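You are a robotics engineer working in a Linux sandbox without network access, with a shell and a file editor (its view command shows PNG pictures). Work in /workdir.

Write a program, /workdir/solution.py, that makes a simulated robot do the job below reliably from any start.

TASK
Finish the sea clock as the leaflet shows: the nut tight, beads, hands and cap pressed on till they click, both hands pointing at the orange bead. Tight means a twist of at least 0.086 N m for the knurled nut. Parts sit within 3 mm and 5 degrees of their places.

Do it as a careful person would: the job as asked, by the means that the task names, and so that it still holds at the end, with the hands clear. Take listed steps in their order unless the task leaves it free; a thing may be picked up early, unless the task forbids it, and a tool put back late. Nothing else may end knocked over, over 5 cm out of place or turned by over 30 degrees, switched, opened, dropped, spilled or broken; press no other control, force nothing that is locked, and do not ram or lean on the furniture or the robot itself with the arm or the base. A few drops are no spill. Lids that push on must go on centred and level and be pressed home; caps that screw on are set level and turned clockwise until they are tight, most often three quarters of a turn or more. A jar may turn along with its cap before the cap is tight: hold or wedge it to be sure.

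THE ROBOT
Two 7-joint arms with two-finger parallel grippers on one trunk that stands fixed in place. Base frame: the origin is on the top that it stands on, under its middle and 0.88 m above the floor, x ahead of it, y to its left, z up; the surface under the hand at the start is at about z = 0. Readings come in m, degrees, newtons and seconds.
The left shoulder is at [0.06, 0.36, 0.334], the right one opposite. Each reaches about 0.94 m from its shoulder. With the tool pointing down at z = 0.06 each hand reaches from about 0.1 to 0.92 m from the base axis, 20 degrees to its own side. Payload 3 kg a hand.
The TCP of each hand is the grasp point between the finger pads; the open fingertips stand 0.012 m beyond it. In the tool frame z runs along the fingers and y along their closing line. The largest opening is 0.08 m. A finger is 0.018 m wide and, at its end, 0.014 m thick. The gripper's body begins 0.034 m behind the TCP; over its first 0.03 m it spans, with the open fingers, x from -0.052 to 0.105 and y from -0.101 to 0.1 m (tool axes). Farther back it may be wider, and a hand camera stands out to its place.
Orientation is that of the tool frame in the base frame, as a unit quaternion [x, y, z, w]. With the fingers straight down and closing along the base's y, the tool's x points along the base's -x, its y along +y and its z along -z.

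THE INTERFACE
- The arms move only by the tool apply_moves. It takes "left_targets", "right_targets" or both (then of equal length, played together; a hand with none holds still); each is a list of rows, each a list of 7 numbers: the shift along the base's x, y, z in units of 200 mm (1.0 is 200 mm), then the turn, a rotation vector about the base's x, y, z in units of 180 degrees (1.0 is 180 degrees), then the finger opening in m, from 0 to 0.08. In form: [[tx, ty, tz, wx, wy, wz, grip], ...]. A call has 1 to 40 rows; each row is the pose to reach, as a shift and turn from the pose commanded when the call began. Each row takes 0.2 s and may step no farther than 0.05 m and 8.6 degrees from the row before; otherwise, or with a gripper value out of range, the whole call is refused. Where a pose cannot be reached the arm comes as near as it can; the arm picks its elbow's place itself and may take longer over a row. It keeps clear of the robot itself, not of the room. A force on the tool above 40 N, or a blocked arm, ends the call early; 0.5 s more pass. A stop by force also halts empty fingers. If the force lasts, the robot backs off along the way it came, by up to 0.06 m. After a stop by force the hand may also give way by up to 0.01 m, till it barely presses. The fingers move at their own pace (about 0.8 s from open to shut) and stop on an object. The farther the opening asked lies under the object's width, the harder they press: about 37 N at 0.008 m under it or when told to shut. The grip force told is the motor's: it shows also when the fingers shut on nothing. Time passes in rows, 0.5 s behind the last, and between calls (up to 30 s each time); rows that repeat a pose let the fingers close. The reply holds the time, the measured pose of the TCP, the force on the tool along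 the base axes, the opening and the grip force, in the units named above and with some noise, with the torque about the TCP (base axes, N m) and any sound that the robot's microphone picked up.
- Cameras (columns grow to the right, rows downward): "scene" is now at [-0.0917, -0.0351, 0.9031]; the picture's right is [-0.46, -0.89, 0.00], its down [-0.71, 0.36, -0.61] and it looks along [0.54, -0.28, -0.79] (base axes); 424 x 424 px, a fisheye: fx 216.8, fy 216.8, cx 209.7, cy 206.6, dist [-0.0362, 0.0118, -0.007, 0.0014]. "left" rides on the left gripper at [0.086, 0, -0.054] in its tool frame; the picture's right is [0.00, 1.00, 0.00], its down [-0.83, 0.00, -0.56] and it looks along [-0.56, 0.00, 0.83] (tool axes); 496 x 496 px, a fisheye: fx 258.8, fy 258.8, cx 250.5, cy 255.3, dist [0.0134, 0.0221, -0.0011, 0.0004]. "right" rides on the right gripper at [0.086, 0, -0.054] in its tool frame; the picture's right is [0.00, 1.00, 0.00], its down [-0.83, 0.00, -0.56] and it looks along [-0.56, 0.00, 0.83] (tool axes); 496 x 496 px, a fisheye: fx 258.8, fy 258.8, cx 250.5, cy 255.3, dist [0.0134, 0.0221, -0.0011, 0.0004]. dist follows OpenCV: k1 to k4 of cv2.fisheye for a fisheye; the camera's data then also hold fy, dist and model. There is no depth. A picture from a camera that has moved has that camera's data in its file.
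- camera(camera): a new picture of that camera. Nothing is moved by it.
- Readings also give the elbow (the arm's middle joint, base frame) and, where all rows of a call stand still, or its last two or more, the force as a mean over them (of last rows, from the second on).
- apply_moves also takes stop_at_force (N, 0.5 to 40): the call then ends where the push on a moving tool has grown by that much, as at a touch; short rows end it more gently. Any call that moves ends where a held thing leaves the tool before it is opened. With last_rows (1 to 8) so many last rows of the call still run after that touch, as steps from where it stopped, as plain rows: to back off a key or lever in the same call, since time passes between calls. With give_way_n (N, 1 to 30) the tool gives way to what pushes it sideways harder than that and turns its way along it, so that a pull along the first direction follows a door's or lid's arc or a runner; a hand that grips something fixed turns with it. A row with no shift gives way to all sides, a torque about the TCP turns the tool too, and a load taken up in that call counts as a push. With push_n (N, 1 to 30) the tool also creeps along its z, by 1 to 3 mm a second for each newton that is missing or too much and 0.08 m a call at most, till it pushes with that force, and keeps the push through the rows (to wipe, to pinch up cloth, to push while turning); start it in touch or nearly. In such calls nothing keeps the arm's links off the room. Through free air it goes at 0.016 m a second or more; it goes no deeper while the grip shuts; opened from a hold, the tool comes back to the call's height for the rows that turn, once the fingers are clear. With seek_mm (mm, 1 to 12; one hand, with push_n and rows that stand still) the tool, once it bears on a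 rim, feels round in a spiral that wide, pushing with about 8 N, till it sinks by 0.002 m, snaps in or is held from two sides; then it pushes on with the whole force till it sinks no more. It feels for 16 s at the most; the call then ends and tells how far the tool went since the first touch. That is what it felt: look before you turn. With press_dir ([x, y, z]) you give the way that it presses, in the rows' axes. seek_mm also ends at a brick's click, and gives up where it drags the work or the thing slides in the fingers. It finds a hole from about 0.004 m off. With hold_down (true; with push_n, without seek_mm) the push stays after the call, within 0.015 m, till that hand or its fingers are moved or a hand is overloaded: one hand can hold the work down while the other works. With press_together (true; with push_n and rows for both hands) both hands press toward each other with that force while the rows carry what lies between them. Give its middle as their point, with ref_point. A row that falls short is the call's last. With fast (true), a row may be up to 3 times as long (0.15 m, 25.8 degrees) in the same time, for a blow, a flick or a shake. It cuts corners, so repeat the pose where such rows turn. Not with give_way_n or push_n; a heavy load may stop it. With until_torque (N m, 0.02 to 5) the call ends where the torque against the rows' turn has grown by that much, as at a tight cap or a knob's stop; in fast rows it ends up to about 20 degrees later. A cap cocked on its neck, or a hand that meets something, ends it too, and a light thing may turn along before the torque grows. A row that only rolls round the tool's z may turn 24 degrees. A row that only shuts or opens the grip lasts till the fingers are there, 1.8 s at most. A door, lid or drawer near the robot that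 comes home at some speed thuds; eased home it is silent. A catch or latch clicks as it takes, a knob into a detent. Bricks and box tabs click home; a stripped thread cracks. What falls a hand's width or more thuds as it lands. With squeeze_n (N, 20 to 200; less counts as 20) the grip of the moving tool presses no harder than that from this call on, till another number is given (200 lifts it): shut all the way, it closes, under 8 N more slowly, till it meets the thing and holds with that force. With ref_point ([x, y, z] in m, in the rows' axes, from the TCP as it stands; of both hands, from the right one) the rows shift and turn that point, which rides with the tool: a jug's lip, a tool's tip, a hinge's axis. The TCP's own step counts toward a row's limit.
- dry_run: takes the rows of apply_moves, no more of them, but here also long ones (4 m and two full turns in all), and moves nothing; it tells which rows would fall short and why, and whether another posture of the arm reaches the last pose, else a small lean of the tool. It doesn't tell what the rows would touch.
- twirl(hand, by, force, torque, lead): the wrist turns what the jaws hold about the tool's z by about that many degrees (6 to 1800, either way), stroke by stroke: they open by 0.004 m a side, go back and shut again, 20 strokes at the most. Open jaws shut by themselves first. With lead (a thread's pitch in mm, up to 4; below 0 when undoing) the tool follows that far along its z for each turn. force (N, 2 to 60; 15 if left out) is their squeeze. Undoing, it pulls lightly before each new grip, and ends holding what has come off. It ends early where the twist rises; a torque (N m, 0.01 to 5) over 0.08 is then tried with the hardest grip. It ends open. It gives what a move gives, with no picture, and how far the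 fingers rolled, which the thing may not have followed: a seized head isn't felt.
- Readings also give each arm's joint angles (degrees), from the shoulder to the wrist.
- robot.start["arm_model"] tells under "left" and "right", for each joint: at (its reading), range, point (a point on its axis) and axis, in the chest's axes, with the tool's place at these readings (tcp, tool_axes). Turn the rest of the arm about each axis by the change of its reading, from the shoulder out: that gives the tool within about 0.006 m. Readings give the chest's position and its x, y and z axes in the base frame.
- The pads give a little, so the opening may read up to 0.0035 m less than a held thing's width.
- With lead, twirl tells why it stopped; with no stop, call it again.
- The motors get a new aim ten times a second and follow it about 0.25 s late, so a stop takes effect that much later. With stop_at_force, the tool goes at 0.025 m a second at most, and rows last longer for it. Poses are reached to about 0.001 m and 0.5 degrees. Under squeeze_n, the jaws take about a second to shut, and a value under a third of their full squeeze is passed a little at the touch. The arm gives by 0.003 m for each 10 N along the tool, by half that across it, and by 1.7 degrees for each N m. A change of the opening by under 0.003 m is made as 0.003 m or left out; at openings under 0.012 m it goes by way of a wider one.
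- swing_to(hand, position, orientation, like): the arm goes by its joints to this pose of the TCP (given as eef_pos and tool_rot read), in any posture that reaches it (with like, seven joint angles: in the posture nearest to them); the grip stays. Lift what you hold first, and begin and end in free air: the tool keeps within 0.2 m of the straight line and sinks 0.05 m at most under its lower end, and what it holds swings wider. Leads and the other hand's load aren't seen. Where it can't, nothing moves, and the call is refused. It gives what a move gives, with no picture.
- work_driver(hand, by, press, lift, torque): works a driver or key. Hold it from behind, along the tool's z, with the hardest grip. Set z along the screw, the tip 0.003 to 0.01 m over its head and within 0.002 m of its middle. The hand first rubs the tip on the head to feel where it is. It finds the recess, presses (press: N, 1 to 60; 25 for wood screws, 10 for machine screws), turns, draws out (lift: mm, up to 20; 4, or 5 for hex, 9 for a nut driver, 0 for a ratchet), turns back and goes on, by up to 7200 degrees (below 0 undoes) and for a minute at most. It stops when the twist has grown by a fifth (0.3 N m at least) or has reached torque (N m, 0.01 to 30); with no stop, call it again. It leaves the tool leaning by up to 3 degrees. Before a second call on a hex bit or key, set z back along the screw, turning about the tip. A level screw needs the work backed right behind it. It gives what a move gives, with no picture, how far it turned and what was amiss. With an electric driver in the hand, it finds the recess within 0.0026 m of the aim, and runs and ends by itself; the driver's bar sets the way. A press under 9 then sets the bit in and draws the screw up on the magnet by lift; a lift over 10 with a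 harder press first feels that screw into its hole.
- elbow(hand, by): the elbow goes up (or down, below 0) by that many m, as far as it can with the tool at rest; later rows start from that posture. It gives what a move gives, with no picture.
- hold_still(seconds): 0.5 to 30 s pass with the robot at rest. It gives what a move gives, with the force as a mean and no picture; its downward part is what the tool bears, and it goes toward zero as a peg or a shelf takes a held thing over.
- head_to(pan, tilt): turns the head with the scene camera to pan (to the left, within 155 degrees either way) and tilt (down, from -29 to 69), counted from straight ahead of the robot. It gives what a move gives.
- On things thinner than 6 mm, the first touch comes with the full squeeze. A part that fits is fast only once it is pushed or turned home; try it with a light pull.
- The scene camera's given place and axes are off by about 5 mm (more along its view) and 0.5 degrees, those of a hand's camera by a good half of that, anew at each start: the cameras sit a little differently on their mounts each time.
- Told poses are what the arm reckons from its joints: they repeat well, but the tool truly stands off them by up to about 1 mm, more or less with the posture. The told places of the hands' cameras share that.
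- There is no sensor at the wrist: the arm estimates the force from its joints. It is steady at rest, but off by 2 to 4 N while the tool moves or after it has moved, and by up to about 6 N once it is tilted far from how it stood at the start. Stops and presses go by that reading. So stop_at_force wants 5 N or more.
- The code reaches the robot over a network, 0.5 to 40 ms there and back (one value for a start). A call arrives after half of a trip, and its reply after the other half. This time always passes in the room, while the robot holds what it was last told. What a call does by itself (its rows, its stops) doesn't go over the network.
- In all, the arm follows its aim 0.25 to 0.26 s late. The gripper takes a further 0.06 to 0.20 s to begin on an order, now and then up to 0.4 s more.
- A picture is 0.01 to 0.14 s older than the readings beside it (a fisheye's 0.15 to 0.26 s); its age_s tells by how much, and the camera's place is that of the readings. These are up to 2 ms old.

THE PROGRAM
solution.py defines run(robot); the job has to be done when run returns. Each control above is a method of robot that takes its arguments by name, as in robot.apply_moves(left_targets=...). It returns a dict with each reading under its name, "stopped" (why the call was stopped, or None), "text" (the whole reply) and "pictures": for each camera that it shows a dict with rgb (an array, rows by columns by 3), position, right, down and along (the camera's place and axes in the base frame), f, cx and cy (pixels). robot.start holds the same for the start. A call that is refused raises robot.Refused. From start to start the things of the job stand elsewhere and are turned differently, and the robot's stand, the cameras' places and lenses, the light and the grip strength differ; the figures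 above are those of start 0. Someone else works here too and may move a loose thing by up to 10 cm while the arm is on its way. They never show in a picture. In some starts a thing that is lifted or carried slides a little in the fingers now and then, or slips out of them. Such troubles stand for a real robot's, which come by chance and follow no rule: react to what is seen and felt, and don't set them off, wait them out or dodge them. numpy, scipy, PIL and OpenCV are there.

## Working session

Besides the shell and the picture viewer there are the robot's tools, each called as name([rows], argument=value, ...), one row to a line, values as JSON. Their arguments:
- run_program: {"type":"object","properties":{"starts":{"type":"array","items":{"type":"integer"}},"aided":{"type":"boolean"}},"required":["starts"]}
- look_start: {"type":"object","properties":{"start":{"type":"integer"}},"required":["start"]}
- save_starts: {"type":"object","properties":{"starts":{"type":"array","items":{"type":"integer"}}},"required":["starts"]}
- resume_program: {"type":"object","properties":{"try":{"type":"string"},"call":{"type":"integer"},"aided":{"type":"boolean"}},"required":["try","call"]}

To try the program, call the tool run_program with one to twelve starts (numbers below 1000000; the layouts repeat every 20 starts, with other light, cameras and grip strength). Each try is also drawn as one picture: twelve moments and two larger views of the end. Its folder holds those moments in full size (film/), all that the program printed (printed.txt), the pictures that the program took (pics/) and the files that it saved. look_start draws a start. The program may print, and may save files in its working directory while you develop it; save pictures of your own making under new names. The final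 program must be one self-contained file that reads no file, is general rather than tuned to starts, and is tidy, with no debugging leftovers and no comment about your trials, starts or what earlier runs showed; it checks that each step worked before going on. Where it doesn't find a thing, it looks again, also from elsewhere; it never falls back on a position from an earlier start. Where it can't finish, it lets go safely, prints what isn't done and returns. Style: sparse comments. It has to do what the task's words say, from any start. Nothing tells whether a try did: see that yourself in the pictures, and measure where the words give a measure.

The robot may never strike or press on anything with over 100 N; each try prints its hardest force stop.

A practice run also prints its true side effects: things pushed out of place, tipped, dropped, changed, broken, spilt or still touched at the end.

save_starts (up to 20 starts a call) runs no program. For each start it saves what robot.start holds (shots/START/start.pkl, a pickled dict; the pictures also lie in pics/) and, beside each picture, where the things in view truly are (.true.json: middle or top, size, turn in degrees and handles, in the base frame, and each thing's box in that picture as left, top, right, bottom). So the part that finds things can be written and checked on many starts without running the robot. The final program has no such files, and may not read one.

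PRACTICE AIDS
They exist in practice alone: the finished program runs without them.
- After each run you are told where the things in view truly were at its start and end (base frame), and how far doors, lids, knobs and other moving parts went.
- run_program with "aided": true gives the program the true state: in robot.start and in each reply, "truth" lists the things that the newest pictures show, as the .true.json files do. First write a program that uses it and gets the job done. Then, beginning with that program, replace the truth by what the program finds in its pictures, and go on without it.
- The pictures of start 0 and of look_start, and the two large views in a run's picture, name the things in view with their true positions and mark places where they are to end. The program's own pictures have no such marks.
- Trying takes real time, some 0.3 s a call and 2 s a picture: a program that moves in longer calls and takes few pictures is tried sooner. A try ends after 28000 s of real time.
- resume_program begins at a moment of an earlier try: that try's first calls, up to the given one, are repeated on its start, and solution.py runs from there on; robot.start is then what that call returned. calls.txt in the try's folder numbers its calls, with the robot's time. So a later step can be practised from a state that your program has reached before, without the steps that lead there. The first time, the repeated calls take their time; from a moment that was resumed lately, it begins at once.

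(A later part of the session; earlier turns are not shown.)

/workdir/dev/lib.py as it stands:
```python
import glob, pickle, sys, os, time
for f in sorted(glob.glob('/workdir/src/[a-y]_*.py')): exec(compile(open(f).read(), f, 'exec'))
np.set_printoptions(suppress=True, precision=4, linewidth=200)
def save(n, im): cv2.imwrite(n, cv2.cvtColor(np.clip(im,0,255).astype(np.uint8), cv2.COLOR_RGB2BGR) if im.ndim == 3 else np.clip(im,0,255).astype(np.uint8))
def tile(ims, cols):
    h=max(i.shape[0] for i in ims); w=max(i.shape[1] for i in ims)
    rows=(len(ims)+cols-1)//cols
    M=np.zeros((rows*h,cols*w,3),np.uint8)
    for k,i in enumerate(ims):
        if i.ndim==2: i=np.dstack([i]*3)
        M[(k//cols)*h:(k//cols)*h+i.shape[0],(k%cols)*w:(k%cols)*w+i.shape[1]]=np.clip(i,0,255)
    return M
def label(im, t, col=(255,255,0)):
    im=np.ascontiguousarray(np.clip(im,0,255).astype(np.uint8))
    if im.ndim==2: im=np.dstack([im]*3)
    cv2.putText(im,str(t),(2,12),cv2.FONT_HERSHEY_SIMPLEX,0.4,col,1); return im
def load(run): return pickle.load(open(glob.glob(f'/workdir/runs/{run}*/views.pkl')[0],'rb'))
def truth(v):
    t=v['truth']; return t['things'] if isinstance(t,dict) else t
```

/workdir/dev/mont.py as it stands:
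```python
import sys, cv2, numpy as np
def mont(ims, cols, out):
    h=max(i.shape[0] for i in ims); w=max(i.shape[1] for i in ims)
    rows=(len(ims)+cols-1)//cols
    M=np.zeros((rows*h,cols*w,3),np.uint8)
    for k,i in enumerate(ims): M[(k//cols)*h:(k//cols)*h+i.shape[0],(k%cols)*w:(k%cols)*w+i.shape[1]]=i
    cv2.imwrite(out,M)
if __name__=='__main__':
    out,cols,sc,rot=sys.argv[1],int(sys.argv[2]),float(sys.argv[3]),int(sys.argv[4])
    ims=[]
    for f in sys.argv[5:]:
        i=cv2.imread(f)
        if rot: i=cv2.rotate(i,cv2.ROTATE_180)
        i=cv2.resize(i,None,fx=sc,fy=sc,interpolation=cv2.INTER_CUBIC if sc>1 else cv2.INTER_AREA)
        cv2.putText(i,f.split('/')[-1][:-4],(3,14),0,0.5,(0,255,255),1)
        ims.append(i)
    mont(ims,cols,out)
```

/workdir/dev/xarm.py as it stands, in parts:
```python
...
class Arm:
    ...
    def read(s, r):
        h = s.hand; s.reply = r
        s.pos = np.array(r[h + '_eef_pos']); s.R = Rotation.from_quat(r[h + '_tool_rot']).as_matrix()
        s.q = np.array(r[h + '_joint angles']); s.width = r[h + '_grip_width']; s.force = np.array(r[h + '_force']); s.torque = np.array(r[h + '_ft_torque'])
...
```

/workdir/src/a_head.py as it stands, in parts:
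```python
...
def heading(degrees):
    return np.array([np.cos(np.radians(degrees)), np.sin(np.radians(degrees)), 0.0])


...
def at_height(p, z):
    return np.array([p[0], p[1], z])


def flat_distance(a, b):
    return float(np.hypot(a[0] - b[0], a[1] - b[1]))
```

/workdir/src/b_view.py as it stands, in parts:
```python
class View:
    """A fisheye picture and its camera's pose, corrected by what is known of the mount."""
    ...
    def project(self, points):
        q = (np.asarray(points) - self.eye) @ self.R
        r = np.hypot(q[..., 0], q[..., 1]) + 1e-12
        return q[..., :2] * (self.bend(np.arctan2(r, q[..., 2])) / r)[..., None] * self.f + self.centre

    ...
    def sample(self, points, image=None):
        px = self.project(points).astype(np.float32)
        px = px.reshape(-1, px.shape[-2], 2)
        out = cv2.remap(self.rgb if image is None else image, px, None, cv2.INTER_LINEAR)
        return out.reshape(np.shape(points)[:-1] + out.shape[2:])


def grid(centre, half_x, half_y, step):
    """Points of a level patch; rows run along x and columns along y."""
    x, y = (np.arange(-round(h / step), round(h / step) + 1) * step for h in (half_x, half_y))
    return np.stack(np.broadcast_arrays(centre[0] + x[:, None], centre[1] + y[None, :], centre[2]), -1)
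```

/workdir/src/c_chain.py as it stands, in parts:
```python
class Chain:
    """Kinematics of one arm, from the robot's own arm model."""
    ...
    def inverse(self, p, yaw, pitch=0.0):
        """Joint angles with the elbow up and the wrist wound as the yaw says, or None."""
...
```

```bash
cd /workdir && cat runs/020_start5/printed.txt | cut -c1-330 | grep -v "^left_\|^right_\|^chest\|^head\|^t:" | head -90;  python3 dev/mont.py /tmp/m.png 5 0.6 1 $(ls runs/020_start5/pics/*left.png | tail -20)
```

```text
swing like[ 64   5   0 146   0  29  64] l t 331.9 [0.2602, -0.0502, 0.1399] aim- [ 0.2 -0.2 -0.1] [-0.2  0.1  0.1] q [ 66   5  -2 146   1  29  63] F [0.5, 0.3, -0.7] Tz -0.02 w 0.08 
===== short hand 0.0
swing like[ 69  17   0 128   0  35  69] l t 333.1 [0.2598, -0.1499, 0.1395] aim- [-0.2  0.1 -0.5] [0.1 0.2 0. ] q [ 68  17   1 128   0  36  69] F [0.3, -0.1, -0.3] Tz -0.04 w 0.08 
{'name': 'short hand', 'centre': [0.277, -0.127, 0.014], 'size': [0.016, 0.054, 0.01], 'yaw': -91.0, 'tilt': 0, 'foot_top_z': [0.009, 0.019]}
swing like[ 68  18   0 132   0  30  67] l t 335.3 [0.2581, -0.127, 0.11] aim- [ 0.1 -0.3  0. ] [0.  0.1 0.1] q [ 67  18   1 132   0  30  67] F [-0.3, -1.2, 0.4] Tz 0.16 w 0.0279 
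at short hand l t 339.4 [0.2583, -0.1269, 0.0243] aim- [ 0.3 -0.2 -0.2] [0.1 0.1 0.1] q [ 67  30   1 130  -1  20  67] F [0.2, -0.3, 1.5] Tz 0.04 w 0.0279 
grip l t 340.6 [0.2583, -0.127, 0.0243] aim- [ 0.3 -0.3 -0.2] [0.1 0.1 0.1] q [ 67  30   1 130  -1  20  67] F [0.3, -0.4, 1.5] Tz 0.04 w 0.0152 
   truth [('short hand', [0.277, -0.127, 0.014], -90.0, 0, [0.009, 0.019])]
lift l t 343.9 [0.2581, -0.1263, 0.1201] aim- [0.1 0.4 0.1] [0.1 0.1 0.1] q [ 67  16   1 132   0  31  67] F [-0.4, -0.1, 0.6] Tz -0.04 w 0.0152 
   truth [('short hand', [0.276, -0.127, 0.11], -90.0, 0, [0.105, 0.114])]
swing like[ 64   0   0 157   0  24  57] l t 345.3 [0.2366, 0.003, 0.1254] aim- [ 0.2 -0.   0.4] [-0.  -0.2 -0.1] q [ 62   0   1 157   0  24  58] F [0.9, -0.6, 0.3] Tz -0.11 w 0.0152 
   clock [236.53   3.    34.86] -6.78 [0.2 0.1 0.  0.2 0.2 0.4 0.1 0.1]
over l t 348.2 [0.2363, 0.0031, 0.0917] aim- [-0.2  0.1 -0.3] [-0.  -0.2 -0.1] q [ 62   6   2 156  -1  18  58] F [0.1, -0.8, 3.5] Tz 0.06 w 0.0152 
    truth [0.254, 0.001, 0.082] yaw -96.0 tilt 0 [0.077, 0.086]
z0.0900 l t 349.4 [0.2364, 0.0031, 0.0895] aim- [-0.1  0.1 -0.5] [-0.  -0.2 -0.1] q [ 62   6   1 156  -1  17  58] F [0.4, -1.7, 2.1] Tz 0.01 w 0.0152 
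z0.0880 l t 350.5 [0.2362, 0.0031, 0.088] aim- [-0.3  0.1  0. ] [-0.  -0.2 -0.1] q [ 62   7   1 156  -1  17  58] F [0.7, -2.4, 2.1] Tz 0.04 w 0.0152 
z0.0860 l t 351.6 [0.2364, 0.0027, 0.0862] aim- [-0.1 -0.3  0.2] [-0.  -0.2 -0.1] q [ 62   7   1 156  -1  16  58] F [1.5, -2.5, 2.9] Tz 0.06 w 0.0152 
z0.0840 l t 352.8 [0.2365, 0.0028, 0.0842] aim- [-0.  -0.2  0.2] [-0.  -0.2 -0.1] q [ 62   8   1 156  -1  16  58] F [1.1, -1.7, 1.1] Tz -0.06 w 0.0152 
z0.0820 l t 353.9 [0.2366, 0.0027, 0.0817] aim- [ 0.1 -0.3 -0.3] [-0.  -0.2 -0.1] q [ 62   8   1 156  -1  16  58] F [0.0, -1.7, 1.1] Tz 0.01 w 0.0152 
z0.0800 l t 355.0 [0.2368, 0.0028, 0.0798] aim- [ 0.3 -0.2 -0.2] [-0.  -0.2 -0.1] q [ 62   8   1 156  -1  15  58] F [1.7, -1.3, 0.6] Tz 0.12 w 0.0152 
z0.0780 l t 356.1 [0.2366, 0.0029, 0.0782] aim- [ 0.1 -0.1  0.2] [-0.  -0.2 -0.1] q [ 62   9   1 156  -1  15  58] F [0.9, -0.5, 0.2] Tz 0.07 w 0.0152 
z0.0760 l t 357.2 [0.2367, 0.0028, 0.0757] aim- [ 0.2 -0.2 -0.3] [-0.  -0.2 -0.1] q [ 62   9   1 156  -1  15  58] F [0.2, -0.2, 0.6] Tz 0.12 w 0.0152 
z0.0740 l t 358.4 [0.2366, 0.0025, 0.074] aim- [ 0.1 -0.5  0. ] [-0.  -0.2 -0.1] q [ 62  10   1 156  -2  14  58] F [0.1, -0.2, 0.5] Tz 0.05 w 0.0152 
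z0.0720 l t 359.5 [0.2366, 0.0025, 0.0718] aim- [ 0.1 -0.5 -0.2] [-0.  -0.2 -0.1] q [ 62  10   1 156  -2  14  58] F [0.4, -0.7, 0.2] Tz 0.05 w 0.0152 
z0.0700 l t 360.6 [0.2369, 0.0023, 0.0714] aim- [ 0.4 -0.7  1.4] [-0.  -0.2 -0.1] q [ 62  10   1 156  -2  14  58] F [1.1, -1.2, 1.8] Tz 0.0 w 0.0152 
z0.0680 l t 361.7 [0.2369, 0.0024, 0.0713] aim- [ 0.4 -0.6  3.3] [-0.2 -0.3  0.1] q [ 62  10   1 156  -2  14  58] F [2.6, -1.7, 7.3] Tz 0.02 w 0.0152 
    truth [0.255, 0.0, 0.061] yaw -96.0 tilt 1 [0.056, 0.067]
ease l t 362.9 [0.2363, 0.0033, 0.0719] aim- [-0.2  0.3 -0.4] [-0.  -0.2  0.1] q [ 62  10   1 156  -2  14  58] F [1.0, -0.6, -0.2] Tz -0.04 w 0.0152 
seek l t 366.2 [0.2369, 0.0027, 0.0596] aim- [  0.4  -0.3 -12.7] [0.  0.3 0.1] q [ 61  12   2 155  -1  12  57] F [0.2, 1.9, 2.8] Tz 0.0 w 0.0152 ['the left tool went since the first touch: [0.0002, 0.0004, -0.0037]', 'stopped in row 4 (left hand): it sank and bears again, or is held from two sides; the commanded pose is now the 
left joints allow a turn about the tool's z of: [310.0, -110.0]
the left tool went since the first touch: [0.0002, 0.0004, -0.0037]
stops so far: 1, the hardest at 51 N
stopped in row 4 (left hand): it sank and bears again, or is held from two sides; the commanded pose is now the measured one
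    truth [0.255, 0.001, 0.052] yaw -96.0 tilt 0 [0.047, 0.057]
swing like[ 64  13   0 155   0  12  57] l t 367.1 [0.2367, 0.0026, 0.0596] aim- [-0.2 -0.1  0. ] [ 0.   0.  -0.1] q [ 62  12   2 155  -2  12  58] F [1.8, 1.0, -0.4] Tz 0.05 w 0.0152 
open l t 368.0 [0.2367, 0.0026, 0.0595] aim- [-0.2 -0.1 -0.1] [ 0.   0.1 -0.1] q [ 62  12   2 155  -2  12  58] F [1.4, 0.3, -0.5] Tz 0.05 w 0.0282 ['heard: snap']
    truth [0.255, 0.0, 0.052] yaw -97.0 tilt 0 [0.047, 0.057]
===== long hand 0.0015
swing like[ 69  17   0 128   0  35  69] l t 371.2 [0.2596, -0.1502, 0.1405] aim- [-0.4 -0.2  0.5] [ 0.1  0.  -0.2] q [ 68  17   1 128   0  36  69] F [0.3, 0.8, -0.5] Tz -0.02 w 0.0282 
{'name': 'long hand', 'centre': [0.32, -0.189, 0.014], 'size': [0.016, 0.078, 0.01], 'yaw': -91.0, 'tilt': 0, 'foot_top_z': [0.009, 0.019]}
swing like[ 67  26   0 118   0  36  66] l t 373.0 [0.2892, -0.1886, 0.1098] aim- [ 0.2 -0.1 -0.2] [0.  0.1 0.2] q [ 66  26   1 118  -1  36  67] F [0.9, 0.6, -0.2] Tz -0.02 w 0.0282 
at long hand l t 377.1 [0.2893, -0.1885, 0.0244] aim- [ 0.3 -0.  -0.1] [-0.1  0.   0.2] q [ 66  37   1 115  -1  27  67] F [-0.2, -0.8, 0.6] Tz 0.2 w 0.0282 
grip l t 378.1 [0.2893, -0.1885, 0.0244] aim- [ 0.3 -0.  -0.1] [-0.1  0.   0.2] q [ 66  37   1 115  -1  27  67] F [-0.1, -0.6, 0.5] Tz 0.22 w 0.0 
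   truth [('long hand', [0.248, -0.139, 0.014], -92.0, 0, [0.009, 0.019])]
lift l t 381.4 [0.2887, -0.1882, 0.1198] aim- [-0.3  0.3 -0.2] [-0.1  0.   0.2] q [ 66  25   1 118  -1  37  67] F [0.6, -0.2, 0.1] Tz -0.16 w 0.0 
swing like[ 72  17   0 133   0  29  71] l t 383.7 [0.2169, -0.1382, 0.1103] aim- [-0.1 -0.3  0.3] [-0.2 -0.1  0.2] q [ 70  17   3 133  -2  29  73] F [-0.4, -0.8, 0.4] Tz 0.03 w 0.0279 
at long hand l t 387.8 [0.2167, -0.1375, 0.0248] aim- [-0.3  0.4  0.3] [-0.1  0.   0.2] q [ 72  30   1 131  -1  19  72] F [0.4, -0.7, -0.5] Tz 0.14 w 0.0279 
grip l t 388.9 [0.2167, -0.1375, 0.0248] aim- [-0.3  0.4  0.3] [-0.1  0.   0.2] q [ 72  30   1 131  -1  19  72] F [0.4, -0.7, -0.3] Tz 0.14 w 0.0152 
   truth [('long hand', [0.248, -0.139, 0.014], -91.0, 0, [0.009, 0.019])]
lift l t 392.3 [0.2167, -0.1376, 0.1197] aim- [-0.3  0.3 -0.3] [-0.1  0.   0.2] q [ 71  16   1 133  -1  30  72] F [0.3, 0.1, -0.4] Tz -0.15 w 0.0152 
   truth [('long hand', [0.248, -0.139, 0.109], -91.0, 0, [0.104, 0.113])]
swing like[ 64   0   0 157   0  24  57] l t 393.7 [0.2366, 0.003, 0.1247] aim- [ 0.1 -0.  -0.3] [ 0.1 -0.1  0.2] q [ 64   0   0 157   0  24  58] F [-1.3, -0.8, 0.8] Tz -0.11 w 0.0152 
   clock [235.53   3.69  34.86] -6.6 [0.2 0.  0.2 0.  0.8 0.3 0.  0.1]
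over l t 396.6 [0.2348, 0.0055, 0.0918] aim- [ 0.   0.5 -0.2] [ 0.1 -0.1  0.2] q [ 64   6   0 157   0  18  58] F [-1.1, -0.3, 1.0] Tz 0.17 w 0.0152 
    truth [0.266, 0.001, 0.081] yaw -97.0 tilt 0 [0.076, 0.086]
z0.0900 l t 397.8 [0.2349, 0.0052, 0.0904] aim- [0.1 0.2 0.4] [ 0.1 -0.1  0.2] q [ 64   6   0 157   0  17  58] F [-0.2, -0.8, 1.1] Tz 0.16 w 0.0152 
z0.0880 l t 398.9 [0.2349, 0.0052, 0.0883] aim- [0.1 0.2 0.3] [-0.  -0.1  0.2] q [ 64   6   0 157   0  17  58] F [-0.1, -0.2, 0.7] Tz 0.05 w 0.0152 
z0.0860 l t 400.0 [0.2349, 0.0051, 0.0883] aim- [0.1 0.1 2.3] [-0.  -0.1  0.2] q [ 64   6   0 157   0  17  58] F [-1.1, 1.4, 6.4] Tz 0.03 w 0.0152 
    truth [0.266, 0.001, 0.077] yaw -97.0 tilt 0 [0.073, 0.082]
ease l t 400.9 [0.2349, 0.0052, 0.089] aim- [ 0.1  0.2 -0.3] [ 0.1 -0.1  0.2] q [ 64   6   0 157   0  17  58] F [0.3, -0.2, 0.6] Tz 0.04 w 0.0152 
seek l t 405.5 [0.2361, 0.0043, 0.0691] aim- [  1.3  -0.7 -20.2] [-0.2 -0.3  0.4] q [ 63  10   0 156  -1  13  58] F [-0.9, 2.0, 3.8] Tz 0.08 w 0.0152 ['the left tool went since the first touch: [0.0011, -0.0007, -0.0189]', 'heard: snap', 'stopped in row 4 (left hand): it sank and bears again, or is held from two sides; the comma
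left joints allow a turn about the tool's z of: [310.0, -110.0]
the left tool went since the first touch: [0.0011, -0.0007, -0.0189]
heard: snap
stops so far: 1, the hardest at 51 N
stopped in row 4 (left hand): it sank and bears again, or is held from two sides; the commanded pose is now the measured one
    truth [0.266, 0.0, 0.062] yaw -98.0 tilt 0 [0.058, 0.067]
swing like[ 64  10   0 156   0  14  57] l t 406.3 [0.2361, 0.0043, 0.0691] aim- [0. 0. 0.] [-0.2 -0.3  0.1] q [ 63  10   0 156  -1  13  58] F [-0.1, 0.5, 1.9] Tz 0.08 w 0.0152 
open l t 407.2 [0.2362, 0.0043, 0.069] aim- [ 0.1  0.  -0.1] [0.1 0.1 0.1] q [ 63  10   1 156   0  14  57] F [-0.6, 0.0, 1.0] Tz 0.09 w 0.0282 
    truth [0.266, 0.0, 0.062] yaw -98.0 tilt 0 [0.058, 0.067]
===== spindle cap 0.0015
swing like[ 69  17   0 128   0  35  69] l t 410.3 [0.2598, -0.1502, 0.1398] aim- [-0.2 -0.2 -0.2] [ 0.1 -0.2  0.1] q [ 65  17   3 128  -2  35  70] F [2.4, 1.5, 1.0] Tz 0.03 w 0.0282 
{'name': 'spindle cap', 'centre': [0.236, -0.291, 0.015], 'size': [0.013, 0.013, 0.012], 'yaw': -19.0, 'tilt': 0, 'foot_top_z': [0.009, 0.021]}
Traceback (most recent call last):
  File "solution.py", line 332, in run
    pick(L, name, z, yaw, squeeze=60, grip=0.028)
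    ~~~~^^^^^^^^^^^^^^^^^^^^^^^^^^^^^^^^^^^^^^^^^
  File "solution.py", line 286, in pick
    A.swing(at_height(p, 0.11), yaw); A.pic(name + ' above')
    ~~~~~~~^^^^^^^^^^^^^^^^^^^^^^^^^
  File "solution.py", line 253, in swing
    s.read(s.robot.swing_to(hand=s.hand, position=list(p), orientation=list(Rotation.from_matrix(R).as_quat()), like=list(q)))
           ~~~~~~~~~~~~~~~~^^^^^^^^^^^^^^^^^^^^^^^^^^^^^^^^^^^^^^^^^^^^^^^^^^^^^^^^^^^^^^^^^^^^^^^^^^^^^^^^^^^^^^^^^^^^^^^^^^
```

View /tmp/m.png

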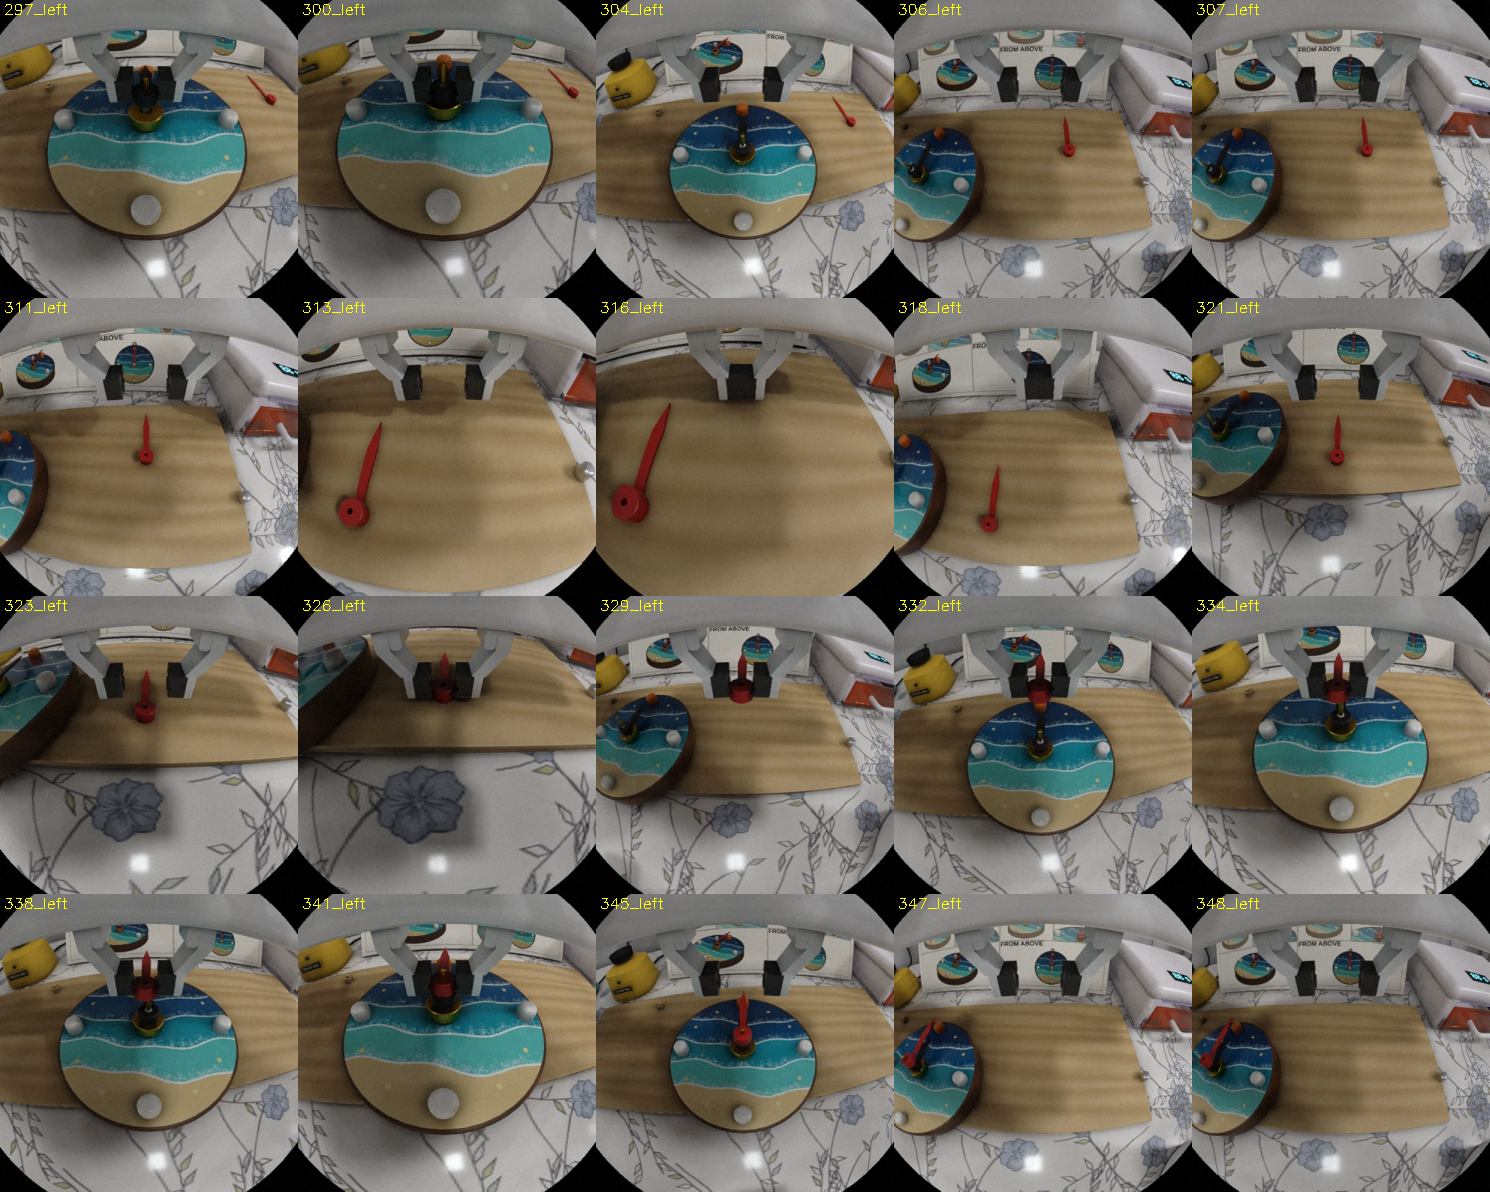

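```bash
cd /workdir && cat > /tmp/a.py <<'E'
exec(open('/workdir/dev/lib.py').read())
import json
for s in range(20):
    seen={}
    for cam in ('scene','left','right'):
        for t in json.load(open(f'shots/{s}/pics/000_{cam}.true.json'))['things']:
            if t['name'] in ('paint shaker','clock making board','sea clock leaflet','resin stirrer head','ultraviolet lamp tray'):
                seen[t['name']]=(t['centre'],t.get('yaw'))
    print(s,seen)
ims=[]
for run,m in (('019',[-0.0003559504573130184, 0.0024843086670300655, -0.0018422723593773122, 0.00223012984341438, 0.007615143453622258, -0.0055719315747816975]),('020',[-0.0003175475300129951, 0.0018421461899953801, 0.005904313926643639, -0.004734805812747964, -0.001967534695311861, 0.005714151506632168])):
  for p in load(run):
    if p['tag'].endswith((' above',' near',' held')):
        name=p['tag'].rsplit(' ',1)[0]
        v=View(p,np.array(m)); tcp=p['state'][p['hand']+'_eef_pos']
        ts=[t for t in truth(p) if t['name']==name]
        if not ts: continue
        t=min(ts,key=lambda t:flat_distance(t['centre'],tcp))
        c=v.project(np.array(t['centre']))
        im=cv2.getRectSubPix(v.rgb,(70,70),tuple(map(float,c)))[::-1,::-1]
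        ims.append(label(cv2.resize(im,None,fx=3.5,fy=3.5,interpolation=cv2.INTER_CUBIC),p['tag']))
save('/tmp/m.png',tile(ims,6))
E
python3 /tmp/a.py
```

```text
0 {'resin stirrer head': ([0.396, 0.45, 0.299], None), 'sea clock leaflet': ([0.515, -0.078, 0.133], -91.0)}
1 {'resin stirrer head': ([0.396, 0.45, 0.299], None), 'sea clock leaflet': ([0.515, -0.077, 0.133], -88.0)}
2 {'resin stirrer head': ([0.396, 0.45, 0.299], None), 'sea clock leaflet': ([0.51, -0.064, 0.133], -91.0)}
3 {'resin stirrer head': ([0.396, 0.5, 0.299], None), 'sea clock leaflet': ([0.527, -0.02, 0.133], -92.0)}
4 {'resin stirrer head': ([0.396, 0.45, 0.299], None), 'sea clock leaflet': ([0.53, -0.081, 0.133], -90.0)}
5 {'resin stirrer head': ([0.396, 0.45, 0.299], None), 'sea clock leaflet': ([0.522, -0.076, 0.133], -94.0), 'paint shaker': ([0.453, 0.23, 0.035], -90.0)}
6 {'resin stirrer head': ([0.396, 0.45, 0.299], None), 'sea clock leaflet': ([0.514, -0.067, 0.133], -89.0)}
7 {'resin stirrer head': ([0.396, 0.45, 0.299], None), 'sea clock leaflet': ([0.51, -0.067, 0.133], -88.0)}
8 {'resin stirrer head': ([0.396, 0.45, 0.299], None), 'sea clock leaflet': ([0.497, -0.07, 0.133], -90.0)}
9 {'resin stirrer head': ([0.396, 0.4, 0.299], None), 'sea clock leaflet': ([0.505, -0.12, 0.133], -90.0)}
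10 {'resin stirrer head': ([0.397, 0.75, 0.299], None), 'sea clock leaflet': ([0.517, 0.227, 0.133], -88.0)}
11 {'resin stirrer head': ([0.396, 0.45, 0.299], None), 'sea clock leaflet': ([0.505, -0.081, 0.133], -90.0)}
12 {'resin stirrer head': ([0.396, 0.5, 0.299], None), 'sea clock leaflet': ([0.511, -0.031, 0.133], -91.0)}
13 {'resin stirrer head': ([0.396, 0.45, 0.299], None), 'paint shaker': ([0.453, 0.23, 0.035], -90.0)}
14 {'resin stirrer head': ([0.396, 0.45, 0.299], None), 'sea clock leaflet': ([0.509, -0.07, 0.133], -95.0)}
15 {'resin stirrer head': ([0.396, 0.45, 0.299], None), 'paint shaker': ([0.453, 0.23, 0.035], -90.0), 'sea clock leaflet': ([0.524, -0.077, 0.133], -92.0)}
16 {'resin stirrer head': ([0.396, 0.45, 0.299], None), 'sea clock leaflet': ([0.514, -0.071, 0.133], -87.0)}
17 {'resin stirrer head': ([0.396, 0.5, 0.299], None), 'sea clock leaflet': ([0.522, -0.016, 0.133], -91.0)}
18 {'sea clock leaflet': ([0.522, -0.071, 0.133], -91.0), 'resin stirrer head': ([0.396, 0.45, 0.299], None), 'paint shaker': ([0.453, 0.23, 0.035], -90.0)}
19 {'resin stirrer head': ([0.396, 0.45, 0.299], None), 'sea clock leaflet': ([0.533, -0.056, 0.133], -89.0)}
```

View /tmp/m.png

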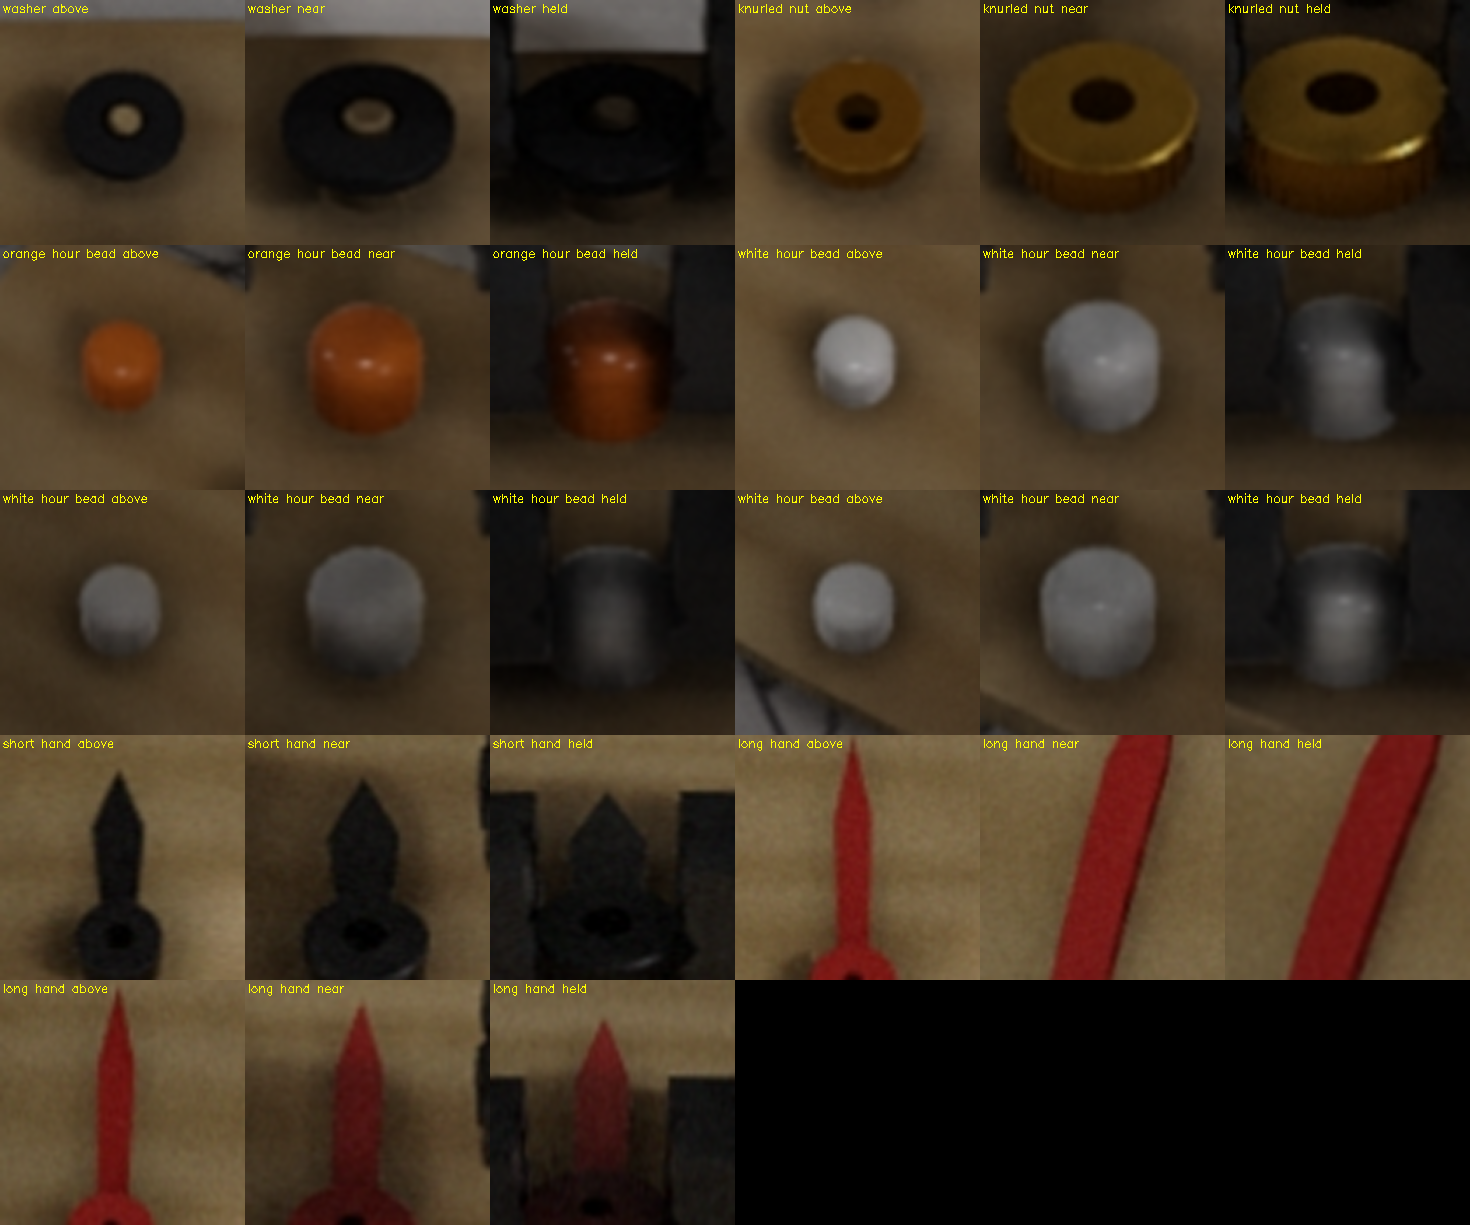

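```bash
cd /workdir && cat > /tmp/a.py <<'E'
exec(open('/workdir/dev/lib.py').read())
for s in range(20):
    st=pickle.load(open(f'shots/{s}/start.pkl','rb'))
    print(s,st['left_eef_pos'],st['right_eef_pos'],st['left_tool_rot'],st['right_tool_rot'], st['chest position'])
print(st['arm_model']['left']['range'], st['arm_model']['right']['range'])
print(st.keys())
for hand in ('left','right'):
    c=Chain(st,hand)
    for z in (0.024,0.05,0.11,0.16):
        ok=[r for r in np.arange(0.15,0.95,0.005) if c.inverse(at_height(c.shoulder+r*heading(30),z),30*1.0,0) is not None]
        print(hand,z,ok[0],ok[-1])
c=Chain(st,'right')
for pitch in (-18,-10,10,20,30,45):
    ok=[r for r in np.arange(0.10,0.95,0.005) if c.inverse(at_height(c.shoulder+r*heading(30),0.02),30*1.0,pitch) is not None]
    print(pitch,ok[0],ok[-1])
E
python3 /tmp/a.py
```

```text
0 [0.3098, 0.2694, 0.3258] [0.4744, -0.1011, 0.3391] [0.0, 1.0, 0.001, 0.001] [0.0, 1.0, 0.0, 0.0] [-0.0001, -0.0, 0.3338]
1 [0.4732, 0.3296, 0.3643] [0.4683, -0.1249, 0.315] [0.0, 1.0, 0.0, 0.0] [-0.001, 1.0, 0.0, 0.0] [-0.0, 0.0002, 0.3337]
2 [0.4699, 0.3039, 0.3475] [0.4786, -0.0786, 0.2755] [-0.001, 1.0, 0.001, -0.001] [0.0, 1.0, 0.0, 0.0] [0.0001, 0.0, 0.3339]
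3 [0.4482, 0.4244, 0.363] [0.4846, -0.0302, 0.2794] [0.0, 1.0, 0.0, 0.0] [0.0, 1.0, 0.0, 0.0] [0.0, -0.0, 0.334]
4 [0.444, 0.3413, 0.335] [0.4852, -0.0089, 0.3262] [0.0, 1.0, 0.0, 0.0] [0.001, 1.0, 0.0, 0.001] [0.0001, 0.0002, 0.3339]
5 [0.3783, 0.3031, 0.2807] [0.4833, -0.0415, 0.3096] [0.001, 1.0, 0.0, 0.0] [0.0, 1.0, 0.0, 0.0] [-0.0, 0.0, 0.334]
6 [0.3645, 0.3201, 0.364] [0.4837, -0.0389, 0.2877] [0.0, 1.0, 0.0, 0.0] [0.0, 1.0, 0.0, 0.0] [0.0, 0.0001, 0.3341]
7 [0.4664, 0.461, 0.3636] [0.4789, -0.0775, 0.3523] [0.001, 1.0, 0.0, 0.0] [0.001, 1.0, 0.0, 0.001] [0.0, 0.0001, 0.3339]
8 [0.3677, 0.3164, 0.364] [0.4766, -0.0887, 0.2993] [0.001, 1.0, 0.0, 0.0] [-0.001, 1.0, 0.001, -0.001] [-0.0, -0.0001, 0.3341]
9 [0.4076, 0.2633, 0.3623] [0.4719, -0.1114, 0.2896] [0.0, 1.0, 0.001, 0.0] [0.0, 1.0, 0.0, 0.0] [0.0, 0.0001, 0.3339]
10 [0.4047, 0.5612, 0.3639] [0.4806, 0.0623, 0.2619] [0.0, 1.0, 0.0, 0.0] [0.0, 1.0, 0.0, -0.001] [-0.0002, -0.0001, 0.3339]
11 [0.4714, 0.302, 0.3245] [0.4806, -0.0665, 0.3608] [0.001, 1.0, 0.0, 0.001] [0.001, 1.0, -0.001, -0.001] [0.0001, -0.0001, 0.3339]
12 [0.4787, 0.4717, 0.3574] [0.4852, -0.008, 0.3544] [0.001, 1.0, 0.0, 0.0] [0.001, 1.0, 0.0, 0.0] [-0.0001, -0.0, 0.334]
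13 [0.4768, 0.2931, 0.2723] [0.4792, -0.0757, 0.3458] [0.0, 1.0, 0.0, 0.0] [0.001, 1.0, 0.0, 0.0] [-0.0, -0.0, 0.334]
14 [0.4568, 0.3234, 0.3244] [0.4814, -0.0597, 0.3577] [0.001, 1.0, 0.001, 0.0] [0.0, 1.0, 0.0, 0.0] [0.0001, -0.0, 0.3338]
15 [0.3854, 0.2944, 0.269] [0.4772, -0.088, 0.349] [0.002, 1.0, 0.001, 0.0] [0.0, 1.0, 0.0, 0.0] [0.0, 0.0001, 0.3342]
16 [0.3736, 0.3099, 0.3236] [0.4703, -0.1173, 0.314] [0.0, 1.0, 0.0, 0.0] [0.0, 1.0, 0.0, 0.0] [-0.0, -0.0002, 0.3341]
17 [0.3373, 0.3493, 0.3358] [0.485, -0.0202, 0.3099] [-0.002, 1.0, 0.001, 0.001] [0.0, 1.0, 0.0, 0.0] [-0.0001, -0.0001, 0.3341]
18 [0.4104, 0.2588, 0.2599] [0.4747, -0.1001, 0.2567] [0.0, 1.0, 0.0, 0.0] [0.0, 1.0, 0.0, 0.0] [0.0002, 0.0, 0.3339]
19 [0.4196, 0.436, 0.3489] [0.4815, -0.058, 0.2917] [0.001, 1.0, 0.0, 0.0] [0.0, 1.0, 0.0, 0.0] [-0.0002, 0.0001, 0.3339]
[[-164.0, 164.0], [-99.0, 99.0], [-164.0, 164.0], [6.0, 174.0], [-164.0, 164.0], [-33.0, 179.0], [-209.0, 119.0]] [[-164.0, 164.0], [-99.0, 99.0], [-164.0, 164.0], [6.0, 174.0], [-164.0, 164.0], [-33.0, 179.0], [-209.0, 119.0]]
dict_keys(['stopped', 'text', 't', 'left_eef_pos', 'left_tool_rot', 'left_force', 'left_ft_torque', 'left_grip_width', 'left_gripper_force', 'left_joint angles', 'left_elbow', 'right_eef_pos', 'right_tool_rot', 'right_force', 'right_ft_torque', 'right_grip_width', 'right_gripper_force', 'right_joint angles', 'right_elbow', 'chest position', 'chest axes', 'head pan, tilt', 'pictures', 'arm_model'])
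left 0.024 0.28500000000000014 0.8000000000000006
left 0.05 0.30000000000000016 0.8000000000000006
left 0.11 0.31000000000000016 0.8050000000000006
left 0.16 0.31000000000000016 0.8050000000000006
right 0.024 0.28500000000000014 0.8000000000000006
right 0.05 0.30000000000000016 0.8000000000000006
right 0.11 0.31000000000000016 0.8050000000000006
right 0.16 0.31000000000000016 0.8050000000000006
-18 0.3550000000000002 0.8500000000000006
-10 0.30500000000000016 0.8300000000000006
10 0.2550000000000001 0.7600000000000006
20 0.2150000000000001 0.7250000000000005
30 0.17500000000000007 0.6850000000000005
45 0.11500000000000002 0.6250000000000004
```

```bash
cd /workdir && cat > /tmp/a.py <<'E'
exec(open('/workdir/dev/lib.py').read())
ims=[]
for run in ('015','019'):
  for p in load(run):
    if p['tag']=='survey':
        v=View(p,np.zeros(6))
        pts=grid([0.29,0,0.009],0.22,0.5,0.0015)
        im=v.sample(pts)
        warm=(im[...,0]-im[...,2])/(im[...,0]+im[...,2]+20)
        ims+= [im[::-1,::-1], warm[::-1,::-1]*400+60]
        print(np.median(im[130:160,430:480].reshape(-1,3),0), np.median(im[40:60,300:400].reshape(-1,3),0))
save('/tmp/m.png',tile(ims,2))
E
python3 /tmp/a.py
```

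```text
[165.6094 141.5361 104.0278] [205.6318 203.3662 200.2207]
[131.5664 111.1636  80.5312] [158.0078 156.5    156.6812]
[141.0103 119.3711  86.127 ] [163.8359 161.3833 158.0571]
```

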